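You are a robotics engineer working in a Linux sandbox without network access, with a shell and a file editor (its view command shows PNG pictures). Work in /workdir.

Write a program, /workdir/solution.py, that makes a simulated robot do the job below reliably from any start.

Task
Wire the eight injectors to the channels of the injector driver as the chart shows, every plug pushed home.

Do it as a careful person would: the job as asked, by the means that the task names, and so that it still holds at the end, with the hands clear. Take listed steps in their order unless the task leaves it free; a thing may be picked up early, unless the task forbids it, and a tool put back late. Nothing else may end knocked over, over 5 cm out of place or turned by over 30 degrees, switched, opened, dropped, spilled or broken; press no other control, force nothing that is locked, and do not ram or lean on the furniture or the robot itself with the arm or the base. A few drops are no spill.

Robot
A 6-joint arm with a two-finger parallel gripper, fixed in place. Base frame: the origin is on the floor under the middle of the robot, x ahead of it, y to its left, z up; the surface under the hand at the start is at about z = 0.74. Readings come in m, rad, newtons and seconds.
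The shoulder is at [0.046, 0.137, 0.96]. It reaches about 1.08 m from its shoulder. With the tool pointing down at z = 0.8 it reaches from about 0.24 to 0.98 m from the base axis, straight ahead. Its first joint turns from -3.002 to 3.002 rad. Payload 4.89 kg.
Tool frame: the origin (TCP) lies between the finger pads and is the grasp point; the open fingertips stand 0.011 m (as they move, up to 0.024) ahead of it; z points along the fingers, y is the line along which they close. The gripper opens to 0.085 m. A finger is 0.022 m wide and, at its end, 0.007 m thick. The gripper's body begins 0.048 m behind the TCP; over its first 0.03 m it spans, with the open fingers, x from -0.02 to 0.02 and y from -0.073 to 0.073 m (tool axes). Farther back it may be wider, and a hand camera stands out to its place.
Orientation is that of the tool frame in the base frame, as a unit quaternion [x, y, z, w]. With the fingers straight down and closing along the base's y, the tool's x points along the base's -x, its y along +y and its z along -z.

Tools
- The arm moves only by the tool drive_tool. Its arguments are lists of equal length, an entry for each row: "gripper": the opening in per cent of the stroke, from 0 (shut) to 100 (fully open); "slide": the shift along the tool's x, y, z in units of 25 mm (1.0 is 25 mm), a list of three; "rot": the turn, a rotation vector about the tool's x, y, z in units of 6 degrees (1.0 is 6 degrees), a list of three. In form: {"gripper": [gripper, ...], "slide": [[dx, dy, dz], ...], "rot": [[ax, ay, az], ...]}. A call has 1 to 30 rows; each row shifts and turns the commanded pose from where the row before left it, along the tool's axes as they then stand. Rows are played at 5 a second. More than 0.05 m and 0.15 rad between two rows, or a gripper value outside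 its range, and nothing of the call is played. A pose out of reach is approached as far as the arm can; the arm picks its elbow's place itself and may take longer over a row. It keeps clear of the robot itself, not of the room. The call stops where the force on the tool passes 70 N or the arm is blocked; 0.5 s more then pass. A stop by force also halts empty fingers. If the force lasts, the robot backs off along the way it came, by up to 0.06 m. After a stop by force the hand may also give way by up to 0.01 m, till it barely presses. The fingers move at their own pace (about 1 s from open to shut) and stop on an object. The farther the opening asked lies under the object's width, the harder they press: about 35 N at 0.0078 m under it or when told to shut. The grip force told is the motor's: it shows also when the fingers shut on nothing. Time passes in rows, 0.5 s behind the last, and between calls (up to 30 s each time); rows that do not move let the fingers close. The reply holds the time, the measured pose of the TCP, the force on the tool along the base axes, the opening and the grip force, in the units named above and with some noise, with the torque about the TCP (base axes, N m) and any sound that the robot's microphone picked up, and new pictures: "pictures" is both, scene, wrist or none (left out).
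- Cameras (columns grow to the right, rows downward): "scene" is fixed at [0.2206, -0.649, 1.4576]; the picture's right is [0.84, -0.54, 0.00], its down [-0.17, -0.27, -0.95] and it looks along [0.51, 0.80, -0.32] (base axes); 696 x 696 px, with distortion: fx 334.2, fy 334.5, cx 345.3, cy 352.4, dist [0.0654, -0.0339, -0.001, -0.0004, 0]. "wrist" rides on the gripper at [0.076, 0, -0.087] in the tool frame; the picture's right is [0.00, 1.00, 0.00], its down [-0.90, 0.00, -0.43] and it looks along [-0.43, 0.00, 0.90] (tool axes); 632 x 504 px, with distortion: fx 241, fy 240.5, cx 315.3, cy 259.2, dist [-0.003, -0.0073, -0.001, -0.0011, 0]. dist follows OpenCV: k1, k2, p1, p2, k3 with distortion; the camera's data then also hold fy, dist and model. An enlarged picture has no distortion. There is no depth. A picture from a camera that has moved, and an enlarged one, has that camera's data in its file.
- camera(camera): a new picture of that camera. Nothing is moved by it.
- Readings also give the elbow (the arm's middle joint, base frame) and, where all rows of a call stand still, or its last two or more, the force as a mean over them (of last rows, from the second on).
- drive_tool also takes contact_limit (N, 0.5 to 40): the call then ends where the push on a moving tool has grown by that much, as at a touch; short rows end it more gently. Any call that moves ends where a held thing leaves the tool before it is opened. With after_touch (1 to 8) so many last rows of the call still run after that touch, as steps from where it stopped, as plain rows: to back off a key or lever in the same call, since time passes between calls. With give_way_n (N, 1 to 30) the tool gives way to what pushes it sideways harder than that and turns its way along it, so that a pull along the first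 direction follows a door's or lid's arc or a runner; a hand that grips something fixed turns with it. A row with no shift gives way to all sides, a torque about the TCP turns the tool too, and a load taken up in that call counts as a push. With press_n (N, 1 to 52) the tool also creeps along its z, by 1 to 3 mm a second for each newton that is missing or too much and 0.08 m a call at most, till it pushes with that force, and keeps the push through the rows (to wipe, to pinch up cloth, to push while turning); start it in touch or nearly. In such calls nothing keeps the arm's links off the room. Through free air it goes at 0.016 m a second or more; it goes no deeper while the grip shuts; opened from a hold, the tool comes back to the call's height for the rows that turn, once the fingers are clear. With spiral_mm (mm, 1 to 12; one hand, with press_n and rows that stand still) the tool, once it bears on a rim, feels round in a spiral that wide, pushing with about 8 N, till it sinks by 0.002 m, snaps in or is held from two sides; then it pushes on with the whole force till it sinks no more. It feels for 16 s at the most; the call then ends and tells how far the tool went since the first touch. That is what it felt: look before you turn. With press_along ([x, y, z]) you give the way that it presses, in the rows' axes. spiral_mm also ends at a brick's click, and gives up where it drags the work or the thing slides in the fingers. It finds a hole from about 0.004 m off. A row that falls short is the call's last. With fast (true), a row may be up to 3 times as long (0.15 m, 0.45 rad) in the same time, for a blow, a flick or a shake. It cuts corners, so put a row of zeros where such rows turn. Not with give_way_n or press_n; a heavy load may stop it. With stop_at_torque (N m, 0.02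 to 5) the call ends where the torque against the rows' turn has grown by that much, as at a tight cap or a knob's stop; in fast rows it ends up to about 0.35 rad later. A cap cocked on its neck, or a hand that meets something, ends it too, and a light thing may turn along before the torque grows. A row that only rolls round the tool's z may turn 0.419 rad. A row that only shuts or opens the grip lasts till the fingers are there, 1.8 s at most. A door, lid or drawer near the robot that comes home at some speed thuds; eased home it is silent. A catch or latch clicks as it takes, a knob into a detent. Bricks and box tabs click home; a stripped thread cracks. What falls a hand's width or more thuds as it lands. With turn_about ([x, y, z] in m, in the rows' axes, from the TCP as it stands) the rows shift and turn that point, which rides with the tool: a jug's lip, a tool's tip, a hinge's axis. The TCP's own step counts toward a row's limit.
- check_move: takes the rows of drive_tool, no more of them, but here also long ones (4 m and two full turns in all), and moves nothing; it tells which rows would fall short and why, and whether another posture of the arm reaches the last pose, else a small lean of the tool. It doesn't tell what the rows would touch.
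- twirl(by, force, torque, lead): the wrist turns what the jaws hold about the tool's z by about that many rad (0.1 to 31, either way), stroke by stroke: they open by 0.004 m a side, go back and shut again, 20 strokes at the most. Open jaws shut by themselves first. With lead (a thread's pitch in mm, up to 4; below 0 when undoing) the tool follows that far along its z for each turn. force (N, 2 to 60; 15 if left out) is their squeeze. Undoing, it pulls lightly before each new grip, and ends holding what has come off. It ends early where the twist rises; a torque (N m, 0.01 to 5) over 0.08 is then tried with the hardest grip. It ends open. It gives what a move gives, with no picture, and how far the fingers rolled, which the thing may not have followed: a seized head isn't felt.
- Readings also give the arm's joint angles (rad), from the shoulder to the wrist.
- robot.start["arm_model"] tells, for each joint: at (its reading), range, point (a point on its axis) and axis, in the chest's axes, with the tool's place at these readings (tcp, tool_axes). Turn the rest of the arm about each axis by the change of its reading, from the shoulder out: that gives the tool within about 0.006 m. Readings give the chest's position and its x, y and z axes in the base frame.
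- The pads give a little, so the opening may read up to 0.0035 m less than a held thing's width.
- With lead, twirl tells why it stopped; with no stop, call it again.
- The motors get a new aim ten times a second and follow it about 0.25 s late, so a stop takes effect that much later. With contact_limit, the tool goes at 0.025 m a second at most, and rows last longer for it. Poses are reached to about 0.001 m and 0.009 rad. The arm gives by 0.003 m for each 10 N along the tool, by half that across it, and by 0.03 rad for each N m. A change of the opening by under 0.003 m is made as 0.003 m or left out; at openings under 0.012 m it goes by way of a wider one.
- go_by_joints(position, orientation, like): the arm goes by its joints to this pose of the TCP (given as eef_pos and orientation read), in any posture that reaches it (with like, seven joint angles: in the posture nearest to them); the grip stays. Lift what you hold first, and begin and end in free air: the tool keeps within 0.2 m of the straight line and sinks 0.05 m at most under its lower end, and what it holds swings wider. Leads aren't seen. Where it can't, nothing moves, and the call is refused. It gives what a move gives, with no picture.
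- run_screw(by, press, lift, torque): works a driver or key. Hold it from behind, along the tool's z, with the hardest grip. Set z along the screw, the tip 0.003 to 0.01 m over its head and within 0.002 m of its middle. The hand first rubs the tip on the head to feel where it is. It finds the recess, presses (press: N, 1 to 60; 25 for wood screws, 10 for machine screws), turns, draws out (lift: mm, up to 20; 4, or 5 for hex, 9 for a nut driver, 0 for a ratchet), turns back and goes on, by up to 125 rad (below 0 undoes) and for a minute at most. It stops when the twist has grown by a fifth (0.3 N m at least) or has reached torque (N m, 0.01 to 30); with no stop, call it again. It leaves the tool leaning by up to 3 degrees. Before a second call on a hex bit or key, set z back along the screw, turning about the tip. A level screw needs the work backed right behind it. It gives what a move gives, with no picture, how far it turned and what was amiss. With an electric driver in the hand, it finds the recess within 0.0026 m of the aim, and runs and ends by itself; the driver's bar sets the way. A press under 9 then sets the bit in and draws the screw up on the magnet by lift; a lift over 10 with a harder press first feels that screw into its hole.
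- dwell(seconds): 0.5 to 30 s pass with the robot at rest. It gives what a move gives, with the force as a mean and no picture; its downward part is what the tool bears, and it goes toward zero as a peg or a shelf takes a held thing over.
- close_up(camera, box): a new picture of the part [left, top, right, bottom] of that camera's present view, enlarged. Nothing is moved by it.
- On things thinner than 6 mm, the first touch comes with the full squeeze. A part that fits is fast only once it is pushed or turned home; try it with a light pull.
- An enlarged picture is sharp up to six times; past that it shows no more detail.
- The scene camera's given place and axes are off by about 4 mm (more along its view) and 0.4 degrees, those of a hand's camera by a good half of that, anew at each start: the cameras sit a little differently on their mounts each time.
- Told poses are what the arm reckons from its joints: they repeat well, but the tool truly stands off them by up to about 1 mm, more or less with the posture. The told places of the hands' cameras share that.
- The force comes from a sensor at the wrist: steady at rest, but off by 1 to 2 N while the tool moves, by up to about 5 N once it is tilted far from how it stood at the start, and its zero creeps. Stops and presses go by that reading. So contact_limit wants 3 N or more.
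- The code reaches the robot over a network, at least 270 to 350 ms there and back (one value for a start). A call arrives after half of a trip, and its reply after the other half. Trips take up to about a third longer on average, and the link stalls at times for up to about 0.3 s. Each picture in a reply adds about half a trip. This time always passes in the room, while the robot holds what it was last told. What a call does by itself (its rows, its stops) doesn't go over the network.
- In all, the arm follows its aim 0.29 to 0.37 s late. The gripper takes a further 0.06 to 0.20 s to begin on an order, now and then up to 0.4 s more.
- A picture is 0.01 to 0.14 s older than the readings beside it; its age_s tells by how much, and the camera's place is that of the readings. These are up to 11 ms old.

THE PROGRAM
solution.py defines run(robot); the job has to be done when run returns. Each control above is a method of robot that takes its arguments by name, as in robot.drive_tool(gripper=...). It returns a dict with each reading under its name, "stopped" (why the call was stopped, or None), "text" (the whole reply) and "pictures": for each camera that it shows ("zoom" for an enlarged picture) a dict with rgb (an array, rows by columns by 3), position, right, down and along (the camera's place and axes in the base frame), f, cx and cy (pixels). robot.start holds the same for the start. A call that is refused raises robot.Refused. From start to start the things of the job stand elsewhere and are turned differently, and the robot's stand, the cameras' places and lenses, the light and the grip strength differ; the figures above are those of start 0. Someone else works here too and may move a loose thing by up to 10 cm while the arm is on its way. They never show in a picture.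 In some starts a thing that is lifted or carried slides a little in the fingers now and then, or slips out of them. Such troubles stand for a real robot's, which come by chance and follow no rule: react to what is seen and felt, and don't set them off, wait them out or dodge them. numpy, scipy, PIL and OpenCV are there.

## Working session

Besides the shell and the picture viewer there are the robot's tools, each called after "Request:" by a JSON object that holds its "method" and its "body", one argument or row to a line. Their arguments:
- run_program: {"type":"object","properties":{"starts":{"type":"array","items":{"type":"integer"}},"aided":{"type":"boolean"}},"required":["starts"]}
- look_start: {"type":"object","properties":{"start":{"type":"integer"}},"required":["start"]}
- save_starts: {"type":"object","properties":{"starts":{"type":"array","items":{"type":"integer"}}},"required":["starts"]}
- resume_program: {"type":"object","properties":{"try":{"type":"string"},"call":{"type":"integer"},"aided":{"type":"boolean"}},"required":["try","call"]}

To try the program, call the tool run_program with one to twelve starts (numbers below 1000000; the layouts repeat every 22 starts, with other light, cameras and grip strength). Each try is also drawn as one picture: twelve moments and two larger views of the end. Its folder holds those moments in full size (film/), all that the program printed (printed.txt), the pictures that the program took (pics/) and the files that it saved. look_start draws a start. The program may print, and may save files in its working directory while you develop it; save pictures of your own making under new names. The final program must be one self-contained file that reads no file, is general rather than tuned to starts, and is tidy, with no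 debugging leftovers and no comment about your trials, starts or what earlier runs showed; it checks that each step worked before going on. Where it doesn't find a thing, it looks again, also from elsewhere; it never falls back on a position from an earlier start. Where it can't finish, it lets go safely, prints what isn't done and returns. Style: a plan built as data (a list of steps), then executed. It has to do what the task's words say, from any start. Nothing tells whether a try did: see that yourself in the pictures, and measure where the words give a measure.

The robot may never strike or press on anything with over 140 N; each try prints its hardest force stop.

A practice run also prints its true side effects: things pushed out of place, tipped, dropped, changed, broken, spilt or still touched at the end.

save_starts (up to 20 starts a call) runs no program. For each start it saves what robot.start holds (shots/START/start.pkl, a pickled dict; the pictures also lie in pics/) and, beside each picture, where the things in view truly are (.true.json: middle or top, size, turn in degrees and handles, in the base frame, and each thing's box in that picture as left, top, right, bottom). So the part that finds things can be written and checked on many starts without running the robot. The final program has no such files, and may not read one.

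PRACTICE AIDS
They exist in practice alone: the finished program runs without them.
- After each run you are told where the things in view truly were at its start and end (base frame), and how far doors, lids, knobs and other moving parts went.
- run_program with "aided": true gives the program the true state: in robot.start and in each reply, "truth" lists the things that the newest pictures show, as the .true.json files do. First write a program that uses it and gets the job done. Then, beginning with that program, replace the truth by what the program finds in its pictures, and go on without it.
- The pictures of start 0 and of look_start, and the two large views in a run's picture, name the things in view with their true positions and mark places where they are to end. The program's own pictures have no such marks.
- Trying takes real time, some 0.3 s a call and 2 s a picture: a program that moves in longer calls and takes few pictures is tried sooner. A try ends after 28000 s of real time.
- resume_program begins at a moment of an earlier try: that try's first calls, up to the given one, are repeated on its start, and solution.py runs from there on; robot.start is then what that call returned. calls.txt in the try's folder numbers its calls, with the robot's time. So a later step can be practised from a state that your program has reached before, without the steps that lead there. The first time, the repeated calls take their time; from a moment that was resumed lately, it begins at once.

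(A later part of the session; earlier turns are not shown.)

```bash
cd /workdir; cat src/60_skills.py
```

```text
# --------------------------------------------------------------------------- handling plugs

GRIP_BACK, FINGER_REACH, FINGER_ROOM, RAKE_LENGTH = 0.018, 0.0236, 0.009, 0.04
HOVER, STANDOFF, HOIST_HEIGHT = 0.06, 0.012, 0.53
CARRY_PACE = 0.03
HANG_BACK, TOPPLE = 0.06, 0.035
LAYING_CURVE = ((0.0, 0.44), (0.0, 0.385), (0.36, 0.34), (0.67, 0.29), (0.89, 0.2), (1.0, 0.11))
WIPING_CURVE = ((-0.025, 0.025, -0.012), (0.009, 0.025, -0.012), (0.009, -0.01, 0.046), (0.05, -0.03, 0.046),
                (-0.03, -0.01, 0.05), (-0.03, 0.02, 0.0), (0.0, 0.0, 0.0))
GAP_ALLOWED = {"pin": 0.0012, "flat": 0.002}


def raised(pose, height):
    """The pose drawn back along the fingers."""
    return shifted(pose, height * pose.axes[:, 2])


def opening_for(shape):
    return shape.width + min(FINGER_ROOM, shape.width)


class Hand:
    """Takes plugs off the table, carries them and pushes them home."""

    def __init__(self, bench):
        self.bench, self.arm = bench, bench.arm
        self.plug = self.held = self.resting_place = self.stuck = None
        self.way_back = []
        self.pops_known = 0
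        self.doubts = Counter()

    def holds(self, shape):
        """Whether a plug of that shape sits squarely in the fingers."""
        return self.plug.shape is shape and -0.0025 < self.arm.width - shape.width < (0.001 if shape is PIN else 0.0005)

    def pose_for(self, target):
        """The hand's pose that puts the held plug on the target frame."""
        axes = target.axes @ self.held.axes.T
        return Frame(target.origin - axes @ self.held.origin, axes)

    def laying_pose(self, place, turn=0.0):
        """The hand's pose that holds the plug just over a place of the rig's frame."""
        return self.arm.nearest_reached(self.bench.over_rig(*place, FINGER_REACH + 0.011, 6, turn))

    def gate(self, channel):
        """The low pose beside a channel where the hand is out of reach of the wired leads."""
        return self.arm.nearest_reached(self.bench.over_rig(*self.bench.beside(channel, -0.06, 0.14), 0.067, 6))

    def gets_to(self, grasp):
        """Whether the arm can go down to the grasp, clear of the rig and the chart."""
        return all(self.arm.reaches(pose) and self.arm.turns_to(pose) and self.bench.clearance(pose) > 0.003
                   for pose in (grasp, raised(grasp, HOVER)))

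    def grasp_for(self, plug):
        """The most upright grasp that the arm reaches clear of the rig, the fingertips clear of cords; or None."""
        shape, frame = plug.shape, plug.frame
        side = opening_for(shape) / 2 + 0.0066
        lowest, bite = (0.0007, 0.0015) if shape is CORD else (0.0047, 0.003)
        top = frame.to_base([-GRIP_BACK, 0, shape.height / 2])[2] if shape is not CORD else TABLE_Z + shape.height
        leans = grid([6, 0, 14, 22, -6], span(24, 2), span(15, 5))
        for pitch, roll, turn in np.radians(leans[np.argsort(np.abs(leans - [6, 0, 0]) @ [1, 1.2, 1.5])]):
            pose = hand_pose(frame.to_base([-GRIP_BACK, 0, 0]), frame.heading + turn, frame.pitch + pitch, roll)
            tips = pose.to_base(grid([-0.011, 0.011], [0, -side, side], [-FINGER_REACH]))[:, 2] - TABLE_Z
            pose = raised(pose, max(lowest - tips[::3].min(), 0.0007 - tips.min()) / pose.axes[2, 2])
            shut_tips = pose.to_base(grid([0], [-shape.width / 2, shape.width / 2], [-FINGER_REACH]))
            if shut_tips[:, 2].max() < top - bite and self.gets_to(pose):
                return pose
        return None

    def first_grasp(self, plug):
        return next(filter(None, map(self.grasp_for, plug.parts)), None)

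    def pick(self, plug):
        """Lifts the plug from where a close look shows it; if it is hemmed in, by its nose or its cord."""
        if self.bench.rig.from_base(plug.middle)[0] > 0.09:
            self.bench.spot_chart()
        for _ in range(4):
            grasp = self.first_grasp(plug)
            if grasp is None:
                raise Setback(f"the {plug.name} cannot be reached")
            self.bench.travel(raised(grasp, HOVER), opening=0.05, rest=1)
            expected, plug = plug, self.bench.examine(plug.colour, plug.middle)
            if plug.score < 0.75 * SURE or plug.shape.kind != expected.shape.kind:
                raise Setback(f"the {expected.name} is not where it was")
            turned = abs(wrap(plug.frame.heading - expected.frame.heading))
            if np.linalg.norm(plug.middle - expected.middle) + 0.04 * turned < 0.01:
                if not any(self.grip(part, self.grasp_for(part)) for part in plug.parts):
                    self.rake(plug)
                    raise Setback(f"the fingers do not get at the {plug.name}")
                return self.carry(raised(self.arm.aim, 0.035))
        raise Setback(f"the looks at the {plug.name} do not agree")

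    def grip(self, plug, grasp):
        """Goes down to the grasp and shuts the fingers. False if they meet something, or shut amiss."""
        arm = self.arm
        if grasp is None:
            return False
        arm.go(raised(grasp, 0.025), opening=opening_for(plug.shape), contact_limit=12)
        arm.move(grasp, contact_limit=8)
        if (arm.pose.origin - grasp.origin)[2] < 0.0025:
            arm.move(opening=0, rest=2)
            spare = arm.width - plug.shape.width
            if -0.0025 < spare < min(0.003, plug.shape.width / 2) and (arm.pose.origin - grasp.origin)[2] < 0.003:
                pitch = np.arcsin(arm.pose.axes[:, 2] @ plug.frame.ahead)
                self.held = Frame(arm.pose.from_base(plug.frame.origin) * [1, 0, 1], attitude(0, pitch))
                self.plug, self.way_back = plug, [raised(grasp, 0.002)]
                return True
            arm.move(opening=opening_for(plug.shape), rest=2)
        arm.move(raised(grasp, 0.025))
        return False

    def rake(self, plug):
        """Slides the open fingers along the plug from its front, to push away what lies against it."""
        arm, grasp = self.arm, self.grasp_for(plug)
        start = grasp and shifted(grasp, RAKE_LENGTH * level(plug.frame.heading))
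        if start and self.gets_to(start):
            arm.go(raised(start, 0.025), opening=opening_for(plug.shape), contact_limit=12)
            arm.move(start, grasp, contact_limit=8)
            arm.move(raised(arm.aim, 0.025))

    def carry(self, *poses, **options):
        """Goes through the poses with the plug, and keeps them as the way back."""
        self.way_back += poses
        self.arm.go(*poses, **{"pace": CARRY_PACE, **options})

    def round_corner(self, room, height, most_lean=0):
        """The stop that takes a plug from beside the rig to its front with that much room, if it needs one."""
        x, y, _ = self.bench.rig.from_base(self.plug.middle)
        if x < -0.04 or abs(y) < 0.19:
            return []
        place, aim = self.bench.rig.to_base([-room, np.sign(y) * max(abs(y), 0.19 + room), height]), self.arm.aim
        twisted = wrap(self.arm.posture(hand_pose(place, aim.heading))[1] - self.arm.posture(aim)[1])
        return [self.arm.nearest_reached(hand_pose(place, aim.heading + twisted, 0.1), most_lean)]

    def draw_in(self):
        """Draws the lead over the table till the held plug is low over its resting place."""
        low = self.laying_pose(self.resting_place)
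        self.carry(*self.round_corner(0.12, 0.07), raised(low, 0.025))
        self.way_back = [low]

    def hoist_and_lay(self, landing, end):
        """Lifts the lead till it hangs free of all others, and lays it out from landing to end."""
        arm, turn = self.arm, 70 * np.sign(end[1] - landing[1])
        start = landing + HANG_BACK * level(np.radians(turn))[:2] - TOPPLE * unit(end - landing)
        self.bench.leave_loops()
        rising = [shifted(arm.aim, part * (TABLE_Z + HOIST_HEIGHT - arm.aim.origin[2]) * UP)
                  for part in np.linspace(0.2, 1, 5)]
        sinking = [self.bench.over_rig(*(start + part * (end - start)), z, 6, turn) for part, z in LAYING_CURVE]
        crossing = [self.bench.over_rig(-LOOP_ROOM, y, HOIST_HEIGHT, 6, turn) for y in (-start[1], start[1])
                    if self.bench.seated and np.sign(start[1]) * self.bench.rig.from_base(self.plug.middle)[1] < -0.03]
        rising, crossing, sinking = ([arm.nearest_reached(pose, 60) for pose in poses]
                                     for poses in (rising, crossing, sinking))
        self.carry(*rising, rest=3)
        self.carry(*self.round_corner(0.07, HOIST_HEIGHT - 0.03, 60), *crossing, sinking[0], rest=5)
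        self.way_back = [self.laying_pose(end, turn)]
        self.carry(*sinking[1:], raised(self.way_back[0], 0.025), pace=0.02)

    def standoff(self, index):
        """The hand's pose that holds the plug a little before its socket."""
        shape = self.plug.shape
        socket = self.bench.socket(shape.kind, index)
        return self.pose_for(shifted(socket, -(shape.contact[0] + STANDOFF) * socket.ahead))

    def bring_to_channel(self, channel):
        """Brings the held pin plug before the channel, low and from the side."""
        self.way_back = [self.laying_pose(self.resting_place)]
        self.carry(self.bench.over_rig(-0.075, SOCKET_Y[channel], 0.06, 6), self.standoff(channel), rest=1)

    def bring_to_injector(self, channel, injector):
        """Brings the held flat plug out beside its channel, up, and over the wired leads to the injector."""
        arm = self.arm
        self.carry(*self.round_corner(0.07, 0.07))
        self.bench.climb(self.gate(channel))
        self.way_back = [self.laying_pose(self.resting_place), self.gate(channel), arm.aim]
        above = arm.nearest_reached(self.bench.over_rig(0.01, SOCKET_Y[injector], TRAVEL_HEIGHT, 6))
        self.carry(above, self.standoff(injector), rest=1)

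    def line_up(self, index):
        """Measures the socket and the plug in the fingers in one picture; gives the socket's frame."""
        arm, shape = self.arm, self.plug.shape
        socket = self.bench.socket(shape.kind, index)
        view = arm.look([socket.origin, arm.pose.to_base(self.held.to_base([-0.04, 0, 0]))], 0.012)
        seen, found = fit_socket(view, socket, shape.kind, arm.pose, arm.width)
        socket = seen if found > 0.4 else socket
        self.held, found = fit_held_plug(view, arm.pose, self.held, shape)
        usable = found > 0.55 and self.held.origin[0] > 0.0125 and -0.47 < self.held.pitch < 0.15
        if not (usable and self.holds(shape)) or np.linalg.norm(arm.force) > 9:
            raise Setback(f"the {self.plug.name} has shifted in the fingers")
        return socket

    def depth_in(self, socket):
        """Where the held plug's shoulder is in the socket's frame."""
        return socket.from_base(self.arm.pose.to_base(self.held.origin))

    def advance(self, socket, depth, pace):
        """Aims the plug's shoulder at that depth in the socket; gives the push that results."""
        self.arm.go(self.pose_for(shifted(socket, depth * socket.ahead)), pace=pace, rest=2)
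        return -self.arm.force @ socket.ahead

    def slides_in(self, socket):
        """Sets the contact some way into the socket. False if it bears on the rim."""
        length = self.plug.shape.contact[0]
        if self.advance(socket, 0.005 - length, 0.003) > 13:
            return False
        before = self.depth_in(socket)[0]
        return self.advance(socket, 0.008 - length, 0.003) < 11 or self.depth_in(socket)[0] > before + 0.0015

    def enter(self, socket):
        """Slides the contact in, feeling for the opening if it bears; gives the socket's frame as felt."""
        arm = self.arm
        self.advance(socket, -self.plug.shape.contact[0] - 0.003, 0.005)
        if self.slides_in(socket):
            return socket
        arm.move(rest=3, press_n=13, spiral_mm=4, press_along=(TOOL_AXES @ (socket.ahead @ arm.pose.axes)).tolist())
        arm.aim = shifted(arm.pose, -GIVE * arm.force)
        socket = Frame(socket.to_base(self.depth_in(socket) * [0, 1, 1]), socket.axes)
        if not (self.holds(self.plug.shape) and self.slides_in(socket)):
            raise Setback(f"the {self.plug.name} missed its socket")
        return socket

    def press(self, socket, clicks):
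        """Pushes ever harder, easing off what pushes sideways, till a click is heard. False if none comes."""
        depth, relief, across = 0.0, MM * UP, socket.axes[:, 1:]
        for push in (22, 32, 42, 50):
            self.advance(shifted(socket, relief), min(depth, 0.0) + push * GIVE, 0.004)
            depth = self.depth_in(socket)[0]
            if self.arm.heard("snap") > clicks or depth > 0.003:
                break
            relief = relief + 0.7 * GIVE * across @ (self.arm.force @ across)
        self.advance(socket, depth + 0.001, 0.005)
        return self.arm.heard("snap") > clicks

    def regrip(self, socket, back):
        """Shuts the fingers anew on the entered plug, that far behind its shoulder."""
        self.arm.move(opening=opening_for(self.plug.shape), rest=2)
        self.held = Frame((0.006 - FINGER_REACH) * UP + back * self.held.ahead, self.held.axes)
        self.advance(socket, -0.007, 0.01)
        self.arm.move(opening=0, rest=2)
        if self.arm.width < 0.003:
            raise Setback(f"the {self.plug.name} has dropped from its socket")

    def push_home(self, index):
        """Pushes the held plug into its socket till it clicks, from behind if need be, lets go, and
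        looks that no cord is pinched under its shoulder."""
        plug, clicks = self.plug, self.arm.heard("snap")
        seen = self.line_up(index)
        self.stuck = plug, index, self.way_back
        socket = self.enter(seen)
        if not self.press(socket, clicks):
            self.regrip(socket, BODY_LENGTH + 0.0115)
            if not self.press(socket, clicks):
                self.regrip(socket, BODY_LENGTH / 2)
                raise Setback(f"the {plug.name} did not click")
        self.let_go(0.014 if plug.shape is PIN else 0.05)
        view = self.arm.look(seen.to_base([[0, 0, 0], [-0.04, 0, 0]]), 0.012)
        if seat_gap(view, seen, plug.shape) > GAP_ALLOWED[plug.shape.kind]:
            self.doubts[plug.name] += 1
            if self.doubts[plug.name] < 4:
                raise Setback(f"the {plug.name} stands off its socket")
            print(f"The {plug.name} has clicked, but still seems to stand off its socket.")
        self.bench.seated[plug.shape.kind, index] = plug.colour
        self.stuck = None

    def draw_out(self, plug, index, depth, way_back):
        """Grips a plug that is about that deep in its socket and draws it out. False if the fingers find none."""
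        arm, bench, seat = self.arm, self.bench, (plug.shape.kind, index)
        plug = replace(plug, frame=shifted(bench.socket(*seat), depth * bench.rig.ahead))
        grasp = hand_pose(plug.frame.to_base([-0.021, 0, 0.018]), bench.rig.heading, np.radians(6))
        bench.travel(self.gate(index) if plug.shape is PIN else raised(grasp, 0.04), opening=opening_for(plug.shape))
        if not self.grip(plug, grasp):
            return False
        pops, self.way_back = arm.heard("pop"), way_back
        arm.move(self.standoff(index), pace=0.003, rest=1)
        if arm.heard("pop") > pops:
            self.pops_known += 1
            bench.seated.pop(seat, None)
            self.stuck = plug, index, way_back
        if seat in bench.seated or not self.holds(plug.shape):
            self.let_go(0.014)
            raise Setback(f"the {plug.name} does not come out")
        self.stuck = None
        return True

    def wipe(self, channel):
        """Sweeps the held pin plug up past its socket, to lift a cord that hangs there onto the driver's top."""
        bench, way_back = self.bench, list(self.way_back)
        self.line_up(channel)
        shifts = [bench.rig.axes @ [*bench.outwards(channel, x, out), up] for x, out, up in WIPING_CURVE]
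        self.carry(*(shifted(self.standoff(channel), shift) for shift in shifts), contact_limit=12, rest=1)
        self.way_back = way_back

    def push_stuck_plug(self):
        """Tries anew with a plug that may have stayed in its socket without being home."""
        plug, index, way_back = self.stuck
        if self.draw_out(plug, index, -0.004, way_back):
            if plug.shape is PIN:
                self.wipe(index)
            self.push_home(index)
        self.stuck = None

    def unplug(self, channel):
        """Pulls the channel's pin plug out."""
        bench = self.bench
        plug = Plug(bench.seated["pin", channel], PIN, bench.socket("pin", channel), 1.0)
        if not self.draw_out(plug, channel, 0.0, [self.laying_pose(self.resting_place)]):
            raise Setback(f"the fingers do not get at the {plug.name}")
        self.carry(bench.over_rig(-0.06, SOCKET_Y[channel], 0.067, 6))

    def let_go(self, lift, room=FINGER_ROOM):
        arm = self.arm
        arm.move(opening=max(arm.width, PIN.width) + room, rest=2)
        self.plug = self.held = None
        arm.move(arm.nearest_reached(raised(arm.aim, lift)))

    def lay_down(self):
        """Takes the plug back the way it came, to the last place where it can lie, and lets go."""
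        arm = self.arm
        nearest = np.argmin([np.linalg.norm(pose.origin - arm.pose.origin) for pose in self.way_back])
        low, *stops = self.way_back[:nearest + 1]
        if arm.move(*stops[::-1], raised(low, 0.025), pace=CARRY_PACE):
            self.stuck = None
            arm.move(low, contact_limit=6)
        self.let_go(0.03, 2 * FINGER_ROOM)

    def come_free(self):
        """Ends whatever the hand was about, so that it is empty and clear."""
        shut = self.arm.opening < 0.002
        if shut and self.plug is not None and self.arm.width > 0.0012:
            self.lay_down()
        elif shut or self.plug is not None:
            self.let_go(0.03)
```

```bash
cd /workdir; cat src/30_rig.py src/40_plugs.py
```

```text
# --------------------------------------------------------------------------- the rig
# Its frame stands on the table under the middle of the driver's front: x into the sockets, y to
# the left (channel A, injector 1), z up.

TABLE_Z = 0.74
CHANNELS = "ABCDEFGH"
SOCKET_Y = (3.5 - np.arange(8)) * 0.046
SOCKET_XZ = {"pin": (0.0, 0.030), "flat": (0.090, 0.146)}
DRIVER_TOP = 0.064
RIG_BOXES = (((0.0, -0.188, 0.0), (0.06, 0.188, DRIVER_TOP)), ((0.004, -0.211, 0.0), (0.15, 0.211, 0.009)),
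             ((0.09, -0.195, 0.0), (0.155, 0.195, 0.10)), ((0.09, -0.178, 0.10), (0.16, 0.178, 0.175)))
GREY = np.ones(3) / np.sqrt(3)
REDDER = np.array([0.0, -1.0, -1.0]) / np.sqrt(2)


def socket_place(kind, index):
    x, z = SOCKET_XZ[kind]
    return np.array([x, SOCKET_Y[index], z])


def spot_driver(view):
    """A rough frame of the rig from the driver's pale top and blue label, and how well they match."""
    step = 0.004
    axis = span(0.9, step)
    plane = Frame([*view.eye[:2], TABLE_Z + DRIVER_TOP], np.eye(3))
    tone, seen = view.flat(plane, axis, axis)
    cues = np.dstack([tone.mean(2), tone[..., 2] - tone[..., 0], seen]).astype(np.float32)
    zones = {"top": grid([0.006, 0.03], np.linspace(-0.18, 0.18, 12)),
             "ends": grid([0.045], [-0.175, -0.15, -0.125, 0.125, 0.15, 0.175]),
             "label": grid([0.045], np.linspace(-0.1, 0.1, 10)),
             "rail": grid([0.11, 0.13], np.linspace(-0.18, 0.18, 8)),
             "table": np.vstack([grid([-0.05], np.linspace(-0.12, 0.12, 6)), grid([0.01, 0.03], [-0.22, 0.22])])}

    def match(poses):
        cos, sin = np.cos(poses[:, 2:]), np.sin(poses[:, 2:])
        light, blue, share = {}, {}, 1.0
        for name, (x, y) in ((name, zone.T) for name, zone in zones.items()):
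            places = np.stack([poses[:, 1:2] + sin * x + cos * y, poses[:, :1] + cos * x - sin * y], -1)
            light[name], blue[name], inside = sample(cues, (places - axis[0]) / step).T
            share = share * inside.mean(0)
        pale, tint = light["top"].mean(0), blue["top"].mean(0)
        tests = [1 - np.abs(light["top"] - pale) / 0.5, 1 - np.abs(blue["top"] - tint) / 0.3,
                 1 - np.abs(light["ends"] - pale) / 0.5, (blue["label"] - tint) / 0.4,
                 (pale - light["rail"]) / 0.8, (blue["rail"] - tint + 0.2) / 0.6, (tint - blue["table"]) / 0.3]
        return share * np.prod([np.clip(test, 0, 1).mean(0) for test in tests], 0) ** 0.5

    bluer = np.where(seen, cues[..., 1] - cv2.blur(cues[..., 1], (15, 15)), 0)[::2, ::2]
    labels = axis[2 * np.column_stack(np.unravel_index(np.argsort(-bluer, None)[:700], bluer.shape))]
    headings = np.radians(np.arange(0, 360, 5))
    poses = np.column_stack([np.repeat(labels, len(headings), 0), np.tile(headings, len(labels))])
    poses[:, :2] -= 0.045 * np.column_stack([np.cos(poses[:, 2]), np.sin(poses[:, 2])])
    nearby = grid(span(0.012, 0.003), span(0.012, 0.003), np.radians(span(4, 1)))
    poses = (poses[np.argsort(-match(poses))[:12], None] + nearby).reshape(-1, 3)
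    scores = match(poses)
    x, y, heading = poses[scores.argmax()]
    return Frame(plane.to_base([x, y, -DRIVER_TOP]), attitude(heading)), float(scores.max())


def socket_outline(kind):
    """The edges of a socket's mark about its middle, and how the colour changes across them, inwards."""
    if kind == "pin":
        edges = [(arc(np.zeros(3), [0, r, 0], [0, 0, r], np.radians(np.arange(0, 360, 10))), change)
                 for r, change in ((0.0087, REDDER), (0.0055, -REDDER))]
    else:
        edges = [(along_line([[0, w, -h], [0, w, h], [0, -w, h], [0, -w, -h], [0, w, -h]], MM), change)
                 for w, h, change in ((0.0071, 0.00465, GREY), (0.0058, 0.00315, -GREY))]
    return stacked([(points, directions, np.tile(change, (len(points), 1))) for (points, directions), change in edges])


def fit_rig(view, rough):
    """The rig's frame from the eight red rings, and the share of their edges found."""
    points, directions, change = socket_outline("pin")
    points, directions, change = stacked([(points + socket_place("pin", k), directions, change) for k in range(8)])

    def frame(values):
        return Frame(rough.to_base(values[:3]), attitude(rough.heading + values[3]))

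    def model(values):
        rig = frame(values)
        return rig.to_base(points), directions @ rig.axes.T, change

    values, found = fit_edges(view, model, np.zeros(4), [0.01, 0.01, 0.002, 0.06], (25, 20, 15, 10, 6, 4, 2, 1.5))
    return frame(values * [1, 1, 0, 1]), found


def fit_socket(view, socket, kind, hand, gap):
    """A socket's frame as it shows between the fingers, and the share of its edges found."""
    points, directions, change = socket_outline(kind)
    points, directions = socket.to_base(points), directions @ socket.axes.T
    shown = np.abs(hand.from_base(points)[:, 1]) < gap / 2
    shift, found = fit_edges(view, lambda shift: (points[shown] + shift, directions[shown], change[shown]),
                             np.zeros(3), [0.0015] * 3, (20, 12, 6, 3, 2), floor=0.012)
    return shifted(socket, shift), found


# --------------------------------------------------------------------------- the chart
# Its frame lies in the middle of its lower edge: x up its face, y to the left, z out of its face.

CHART_SIZE, CHART_LEAN = (0.302, 0.424), np.radians(60)
CHART_Y = 0.1145 - 0.0426 * np.arange(8)
LETTER_ROW, NUMBER_ROW, STUB = 0.1355, 0.228, 0.0235


def find_chart(view, rig):
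    """The chart's frame from its rows of red squares and black discs, and how well they match."""
    zones = {"red": grid(LETTER_ROW + np.array([-0.013, 0.013]), np.r_[CHART_Y - 0.014, CHART_Y + 0.014], [0]),
             "black": grid([NUMBER_ROW], np.r_[CHART_Y - 0.0135, CHART_Y + 0.0135], [0]),
             "pale": np.vstack([grid([0.06, LETTER_ROW + 0.023], CHART_Y, [0]),
                                grid([LETTER_ROW, NUMBER_ROW], np.r_[CHART_Y + 0.0213, CHART_Y[-1] - 0.023], [0])])}
    poses = grid(np.arange(0.16, 0.42, 0.008), span(0.27, 0.006), np.radians(span(30, 5)))
    for keep, step in ((20, 0.003), (3, 0.001), (1, 0.0005), (1, 0)):
        origins, axes = rig.to_base(poses * [1, 1, 0]), attitude(rig.heading + poses[:, 2], CHART_LEAN)
        red, black, pale = (sample(view.tone, view.project(origins[:, None] + zone @ axes.transpose(0, 2, 1)))
                            for zone in zones.values())
        paper = pale.mean(1, keepdims=True)
        red, black, pale = red - paper, black - paper, pale - paper
        tests = [(red[..., 0] - red[..., 1]) / 0.8, -black[..., 0] / 0.9, 1 + pale[..., 1] / 0.7]
        scores = np.prod([np.clip(test, 0, 1).mean(1) for test in tests], 0)
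        best = np.argsort(-scores)[:keep]
        poses = (poses[best, None] + step * grid(span(2, 1), span(2, 1), span(12, 6))).reshape(-1, 3)
    return Frame(origins[best[0]], axes[best[0]]), float(scores[best[0]])


def read_chart(view, chart):
    """The injector that each channel's line leads to, or None if the lines are not clear."""
    step = MM / 2
    rows, columns = np.arange(LETTER_ROW + 0.015, NUMBER_ROW - 0.015, step), span(0.2, step)
    green = view.flat(chart, rows, columns)[0][..., 1]
    ink = ndimage.maximum_filter(ndimage.grey_closing(green, 15) - green, 3) > 0.25
    parts = np.linspace(0.05, 0.95, 60)
    x = LETTER_ROW + STUB + parts * (NUMBER_ROW - LETTER_ROW - 2 * STUB)
    y = CHART_Y[:, None, None] * (1 - parts) + CHART_Y[None, :, None] * parts
    readings = []
    for up, left in grid(span(0.003, step), span(0.003, step)):
        drawn = ink[np.rint((x + up - rows[0]) / step).astype(int),
                    np.rint((y + left - columns[0]) / step).astype(int)].mean(2)
        channels, injectors = optimize.linear_sum_assignment(-drawn)
        readings.append((drawn[channels, injectors].min(), injectors.tolist()))
    clearness, injectors = max(readings)
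    return injectors if clearness > 0.85 else None


# --------------------------------------------------------------------------- plugs
# A plug's frame lies in the middle of its shoulder, with x along the contact.

LEADS = {"red": (0.85, 0.13, 0.11), "blue": (0.13, 0.32, 0.78), "yellow": (0.97, 0.80, 0.10),
         "green": (0.13, 0.62, 0.22), "white": (0.92, 0.92, 0.90), "orange": (0.92, 0.42, 0.08),
         "purple": (0.52, 0.22, 0.70), "black": (0.13, 0.13, 0.14)}
MATERIALS = {"wood": (0.62, 0.50, 0.37), "brass": (0.85, 0.68, 0.28), "steel": (0.66, 0.66, 0.68), **LEADS}
BODY_LENGTH, BOOT_LENGTH, CORD_LENGTH = 0.030, 0.010, 0.34


@dataclass(frozen=True)
class Shape:
    kind: str
    width: float
    height: float
    taper: float
    contact: tuple
    metal: str


PIN = Shape("pin", 0.013, 0.013, 0.0005, (0.016, 0.004, 0.004), "brass")
FLAT = Shape("flat", 0.017, 0.013, 0.0, (0.010, 0.011, 0.006), "steel")
FLAT_ON_EDGE = Shape("flat", 0.013, 0.017, 0.0, (0.010, 0.006, 0.011), "steel")
CORD = Shape("cord", 0.004, 0.004, 0.0, (0.0, 0.0, 0.0), "")
WAYS_TO_LIE = ((PIN, 0.0, 1.0), (FLAT, 0.0, 1.0), (FLAT_ON_EDGE, 0.0, 0.85),
               (PIN, -0.22, 0.8), (PIN, 0.22, 0.8), (FLAT, -0.22, 0.8), (FLAT, 0.22, 0.8))


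@dataclass
class Plug:
    colour: str
    shape: Shape
    frame: Frame
    score: float

    @property
    def name(self):
        return f"{self.colour} {self.shape.kind} plug"

    @property
    def middle(self):
        return self.frame.to_base([-BODY_LENGTH / 2, 0, 0])

    @property
    def parts(self):
        """The plug, its nose and the cord behind its boot, each as a thing to be gripped like a plug."""
        nose = replace(self.shape, kind="nose")
        return [self] + [Plug(self.colour, shape, shifted(self.frame, ahead * self.frame.ahead), self.score)
                         for shape, ahead in ((nose, 0.016), (CORD, -0.036))]


class Palette:
    """Tells how much a pixel is like each material, given the tone of the bare table."""

    LOW, STEP, COUNT = np.log(12.0), 0.05, 64

    def __init__(self, wood_tone):
        light = (np.exp(wood_tone) - 12) / MATERIALS["wood"]
        levels = self.LOW + self.STEP * (np.arange(self.COUNT, dtype=np.float32) + 0.5)
        metric = (np.eye(3) - np.outer(GREY, GREY)) / 0.09 + np.outer(GREY, GREY) / 0.25
        cells = (grid(levels, levels, levels) @ metric).astype(np.float32)
        likeness = {}
        for name, albedo in MATERIALS.items():
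            darkest = {"wood": 0.5, "white": 0.6, "steel": 0.45}.get(name, 0.4)
            shine = {"wood": 0.012, "brass": 0.012, "black": 0.05}.get(name, 0.14)
            shade, gloss = grid(np.geomspace(darkest, 1.35, 7), shine * np.linspace(0, 1, 5) ** 2).T[..., None]
            gloss = gloss * np.minimum(shade, 1) ** 3
            colours = np.minimum(light * shade * (np.power(albedo, 2.2) + gloss) ** (1 / 2.2), 255)
            looks = (np.log(colours + 12) @ metric).astype(np.float32)
            cost = (np.sum(looks ** 2, 1) - 2 * cells @ looks.T).min(1) + np.sum(cells ** 2, 1)
            likeness[name] = np.exp(-cost / 2)
        self.tables = {name: value / (value + 0.02 + (name != "wood") * likeness["wood"])
                       for name, value in likeness.items()}

    def paint(self, view):
        """A map of the view for each material."""
        r, g, b = np.moveaxis(np.clip((view.tone - self.LOW) / self.STEP, 0, self.COUNT - 1).astype(int), -1, 0)
        cells = (r * self.COUNT + g) * self.COUNT + b
        return {name: table[cells] for name, table in self.tables.items()}


def plug_zones(shape):
    """Where a picture of the plug should show what, in its frame."""
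    side, top, (length, wide, thick) = shape.width / 2, shape.height / 2, shape.contact
    rim = np.vstack([grid(np.linspace(-0.027, -0.003, 5), [-side - 0.002, side + 0.002]),
                     grid([-0.031, 0.001], [-side + 0.002, side - 0.002])])
    return {"body": grid(np.linspace(-0.028, -0.002, 6), [-side + 0.0018, 0, side - 0.0018], [top]),
            "rim above": np.column_stack([rim, np.full(len(rim), top - MM)]),
            "rim below": np.column_stack([rim, np.full(len(rim), -top + MM)]),
            "contact": grid(length - np.array([0.002, 0.0035, 0.005]), [-wide / 4, wide / 4], [thick / 2]),
            "beside": grid([length * 0.7], [-wide / 2 - 0.0025, wide / 2 + 0.0025], [0.002]),
            "beyond": grid([length + 0.003, length + 0.007], [0], [0]),
            "boot": grid([-0.039, -0.037, -0.035], [0], [0.003]),
            "cord": grid([-0.049, -0.046, -0.043], [0], [0]),
            "around": grid([-0.04, -0.015, 0.01], [-0.02, 0.02], [-top])}


def likeness(view, maps, colour, shape, origins, axes):
    """For each of these frames, how well the picture shows such a plug there (0 to 1)."""
    zones = plug_zones(shape)

    def seen(zone, material):
        return sample(maps[material], view.project(origins[:, None] + zones[zone] @ axes.transpose(0, 2, 1)))

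    rim = 1 - np.minimum(seen("rim above", colour), seen("rim below", colour)).mean(1)
    trim = (0.3 * seen("contact", shape.metal).mean(1) + 0.1 * (1 - seen("beside", "steel").mean(1))
            + 0.15 * (1 - seen("beyond", colour).mean(1)) + 0.2 * seen("boot", "black").mean(1)
            + 0.25 * seen("cord", colour).mean(1))
    table = np.minimum(2.5 * seen("around", "wood").mean(1), 1)
    return seen("body", colour).mean(1) ** 2 * rim ** 2 * (0.1 + 0.9 * trim) * (0.4 + 0.6 * table)


def blobs(view, paint, centre, radius):
    """Places on the table near centre where the paint lies as thick as a plug's body, the thickest first."""
    step = 0.0015
    axis = span(radius, step)
    plane = Frame([*centre[:2], TABLE_Z + 0.011], np.eye(3))
    paint, seen = view.flat(plane, axis, axis, paint)
    mass = cv2.GaussianBlur(paint * seen, (0, 0), 0.005 / step) - cv2.GaussianBlur(paint, (0, 0), 0.016 / step)
    rows, columns = np.nonzero((mass > 0.2) & (mass == ndimage.maximum_filter(mass, 11)))
    order = np.argsort(-mass[rows, columns])
    return plane.to_base(np.column_stack([axis[rows], axis[columns], 0 * rows]))[order]


def fit_lying_plug(view, maps, colour, kinds, place):
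    """The plug of one of these kinds, lying on the table near that place, which best explains the picture."""
    fits = []
    for shape, pitch, odds in (way for way in WAYS_TO_LIE if way[0].kind in kinds):
        poses = np.array([[*place[:2], 0.0]])
        height = TABLE_Z + (shape.height + BODY_LENGTH * abs(np.sin(pitch))) / 2
        for reach, sway, turn, keep in ((span(0.009, 0.003), span(0.002, 0.002), span(180, 10), 6),
                                        (span(0.002, 0.001), span(0.002, 0.001), span(6, 3), 1),
                                        (span(0.001, 0.0005), span(0.001, 0.0005), span(3, 1), 1)):
            moves = grid(reach, sway, np.radians(turn))
            headings = (poses[:, 2:] + moves[:, 2]).ravel()
            shifts = np.einsum("nij,nj->ni", attitude(headings)[:, :, :2], np.tile(moves[:, :2], (len(poses), 1)))
            middles = np.repeat(poses * [1, 1, 0], len(moves), 0) + shifts + height * UP
            axes = attitude(headings, pitch)
            origins = middles + BODY_LENGTH / 2 * axes[:, :, 0]
            scores = likeness(view, maps, colour, shape, origins, axes)
            best = np.argsort(-scores)[:keep]
            poses = np.column_stack([middles[best, :2], headings[best]])
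        plug = Plug(colour, shape, Frame(origins[best[0]], axes[best[0]]), float(scores[best[0]]))
        fits.append((odds * plug.score, plug))
    return max(fits, key=lambda fit: fit[0])[1]


def plug_outline(shape):
    """The edges of a plug that show from behind and above, as (points, directions): the four that run
    across it, and those along its sides."""
    side, top, (length, wide, thick) = shape.width / 2 - shape.taper, shape.height / 2 - shape.taper, shape.contact
    rear, end, across, bottom = -BODY_LENGTH, -BODY_LENGTH - BOOT_LENGTH, side - 0.002, 0.0004 - top
    ends = [[[-0.0005, -across, top - 0.0005], [-0.0005, across, top - 0.0005]],
            [[rear, -across, top], [rear, across, top]],
            [[length, -wide / 4, thick / 2 - 0.0005], [length, wide / 4, thick / 2 - 0.0005]]]
    boot_end = arc([end - 0.0003, 0, 0], [0, 0.002, 0], [0, 0, 0.002], np.linspace(0.5, 2.64, 10))
    sides = []
    for s in (1, -1):
        sides += [[[rear + 0.0005, s * 0.0042, bottom], [rear + 0.0005, s * (side - MM), bottom]],
                  [[length - 0.005, s * wide / 2, thick / 2], [length - 0.002, s * wide / 2, thick / 2]],
                  [[rear - 0.002, s * 0.0038, 0], [end + MM, s * 0.0029, 0]],
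                  [[-0.007, s * side, top - MM], [-0.002, s * side, top - MM]],
                  [[rear + MM, s * side, 0.002 - top], [rear + MM, s * side, 0]]]
    return [along_line(line, 0.4 * MM) for line in ends] + [boot_end], [along_line(line, 0.4 * MM) for line in sides]


def fit_held_plug(view, hand, held, shape):
    """The plug's frame in the hand as the picture shows it, and how well its edges match (0 to 1)."""
    ends, sides = plug_outline(shape)
    points, directions = stacked(ends + sides)
    weights = np.concatenate([np.full(len(edge), len(edge) ** -0.5) for edge, _ in ends + sides])
    plug = Frame(hand.to_base(held.origin), hand.axes @ held.axes)
    pivot = np.array([-BODY_LENGTH / 2, 0, 0])
    sight = unit((pivot - plug.from_base(view.eye)) * [1, 0, 1])
    _, normals = view.normals(plug.to_base(points), directions @ plug.axes.T)

    def frame(values):
        axes = attitude(*values[3:])
        return Frame(plug.to_base(pivot + values[:3] - axes @ pivot), plug.axes @ axes)

    def model(values):
        return frame(values).to_base(points), directions @ frame(values).axes.T, np.zeros_like(points)

    across, deep, pitch = grid(span(0.008, 0.0003), span(0.006, 0.002), np.radians(span(18, 1.5))).T
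    shifts = np.outer(across, np.cross(sight, [0, 1, 0])) + np.outer(deep, sight)
    moved = (points - pivot) @ attitude(0, pitch).transpose(0, 2, 1) + (pivot + shifts)[:, None]
    scores = view.contrast(view.project(plug.to_base(moved)), normals) @ weights / weights.sum()
    best = np.argmax(scores - 0.03 * np.hypot(np.linalg.norm(shifts, axis=1) / 0.002, pitch / 0.07))
    values, found = fit_edges(view, model, [*shifts[best], 0, pitch[best], 0],
                              [0.0015, 0.0004, 0.0015, 0.02, 0.04, 0.04], (5, 3, 2, 1.5, 1.5), floor=0.012)
    matches = view.contrast(view.project(model(values)[0]) + span(2, 2)[:, None, None] * normals, normals).max(0)
    ends_match = np.sum((matches * weights ** 2)[:len(stacked(ends)[0])]) / len(ends)
    return Frame(hand.from_base(frame(values).origin), hand.axes.T @ frame(values).axes), min(found, ends_match)


def seat_gap(view, socket, shape):
    """How far the shoulder of a plug stands off its socket, by the edges that run across the plug."""
    shoulder, rear, _, boot_end = plug_outline(shape)[0]
    gap, pitch = grid(np.arange(-0.002, 0.008, 0.0002), np.radians(span(4, 0.5))).T
    scores = -0.3 * np.abs(pitch)
    for points, directions in (shoulder, rear, boot_end):
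        _, normals = view.normals(socket.to_base(points), directions @ socket.axes.T)
        moved = points @ attitude(0, pitch).transpose(0, 2, 1) - gap[:, None, None] * [1, 0, 0]
        scores = scores + view.contrast(view.project(socket.to_base(moved)), normals).mean(1)
    return float(gap[scores.argmax()])


def cheapest_way(cost, first, last):
    """The rows and columns of the cheapest way between two cells of a map."""
    cells = np.arange(cost.size).reshape(cost.shape)
    links = [(cells[:-1], cells[1:], 1.0), (cells[:, :-1], cells[:, 1:], 1.0),
             (cells[:-1, :-1], cells[1:, 1:], np.sqrt(2)), (cells[:-1, 1:], cells[1:, :-1], np.sqrt(2))]
    a, b, length = (np.concatenate([np.broadcast_to(link[k], link[0].shape).ravel() for link in links])
                    for k in range(3))
    graph = sparse.coo_matrix(((cost.flat[a] + cost.flat[b]) * length, (a, b)), (cost.size, cost.size))
    _, onward = dijkstra(graph, directed=False, indices=cells[last], return_predecessors=True)
    way = [cells[first]]
    while way[-1] != cells[last]:
        way.append(onward[way[-1]])
    return np.unravel_index(way, cost.shape)


def trace_lead(view, maps, pin, flat):
    """Follows the cord between two plugs. Gives how far it runs from each before another lead lies
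    over it, and whether it touches another lead at all."""
    step = 0.0012
    axis = span(0.26, step)
    ends = np.array([plug.frame.to_base([-BODY_LENGTH - BOOT_LENGTH - 0.005, 0, 0]) for plug in (pin, flat)])
    plane = Frame([*ends.mean(0)[:2], TABLE_Z + 0.004], np.eye(3))
    paints = {colour: view.flat(plane, axis, axis, maps[colour])[0] for colour in LEADS}
    tone, seen = view.flat(plane, axis, axis)
    light = tone.max(2)
    dark = np.clip((cv2.morphologyEx(light, cv2.MORPH_CLOSE, np.ones((9, 9))) - light - 0.35) / 0.2, 0, 1)
    coloured = np.max([paint for colour, paint in paints.items() if colour not in ("black", "white")], 0)
    paints["black"] = np.maximum(paints["black"], dark) * (1 - coloured)
    own = paints.pop(pin.colour)
    other = np.max(list(paints.values()), 0)
    cells = np.clip(np.rint((plane.from_base(ends)[:, :2] - axis[0]) / step), 0, len(axis) - 1).astype(int)
    way = cheapest_way(1 / np.where(seen, 0.008 + own + 0.04 * other, 0.02), *map(tuple, cells))
    run = np.r_[0, np.cumsum(np.hypot(*np.diff(way)))] * step
    covered = ndimage.binary_opening((own[way] < 0.3) & (other[way] > 0.5), [1, 1])
    covered &= np.minimum(run, run[-1] - run) > 0.003
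    beside = ndimage.maximum_filter(ndimage.grey_opening(other * (1 - own), 2), 7)[way]
    touches = covered.any() or (beside[8:-8] > 0.6).any() or abs(run[-1] - CORD_LENGTH) > 0.06
    if not covered.any():
        return {"pin": np.inf, "flat": np.inf}, touches
    return {"pin": run[covered][0], "flat": run[-1] - run[covered][-1]}, touches
```

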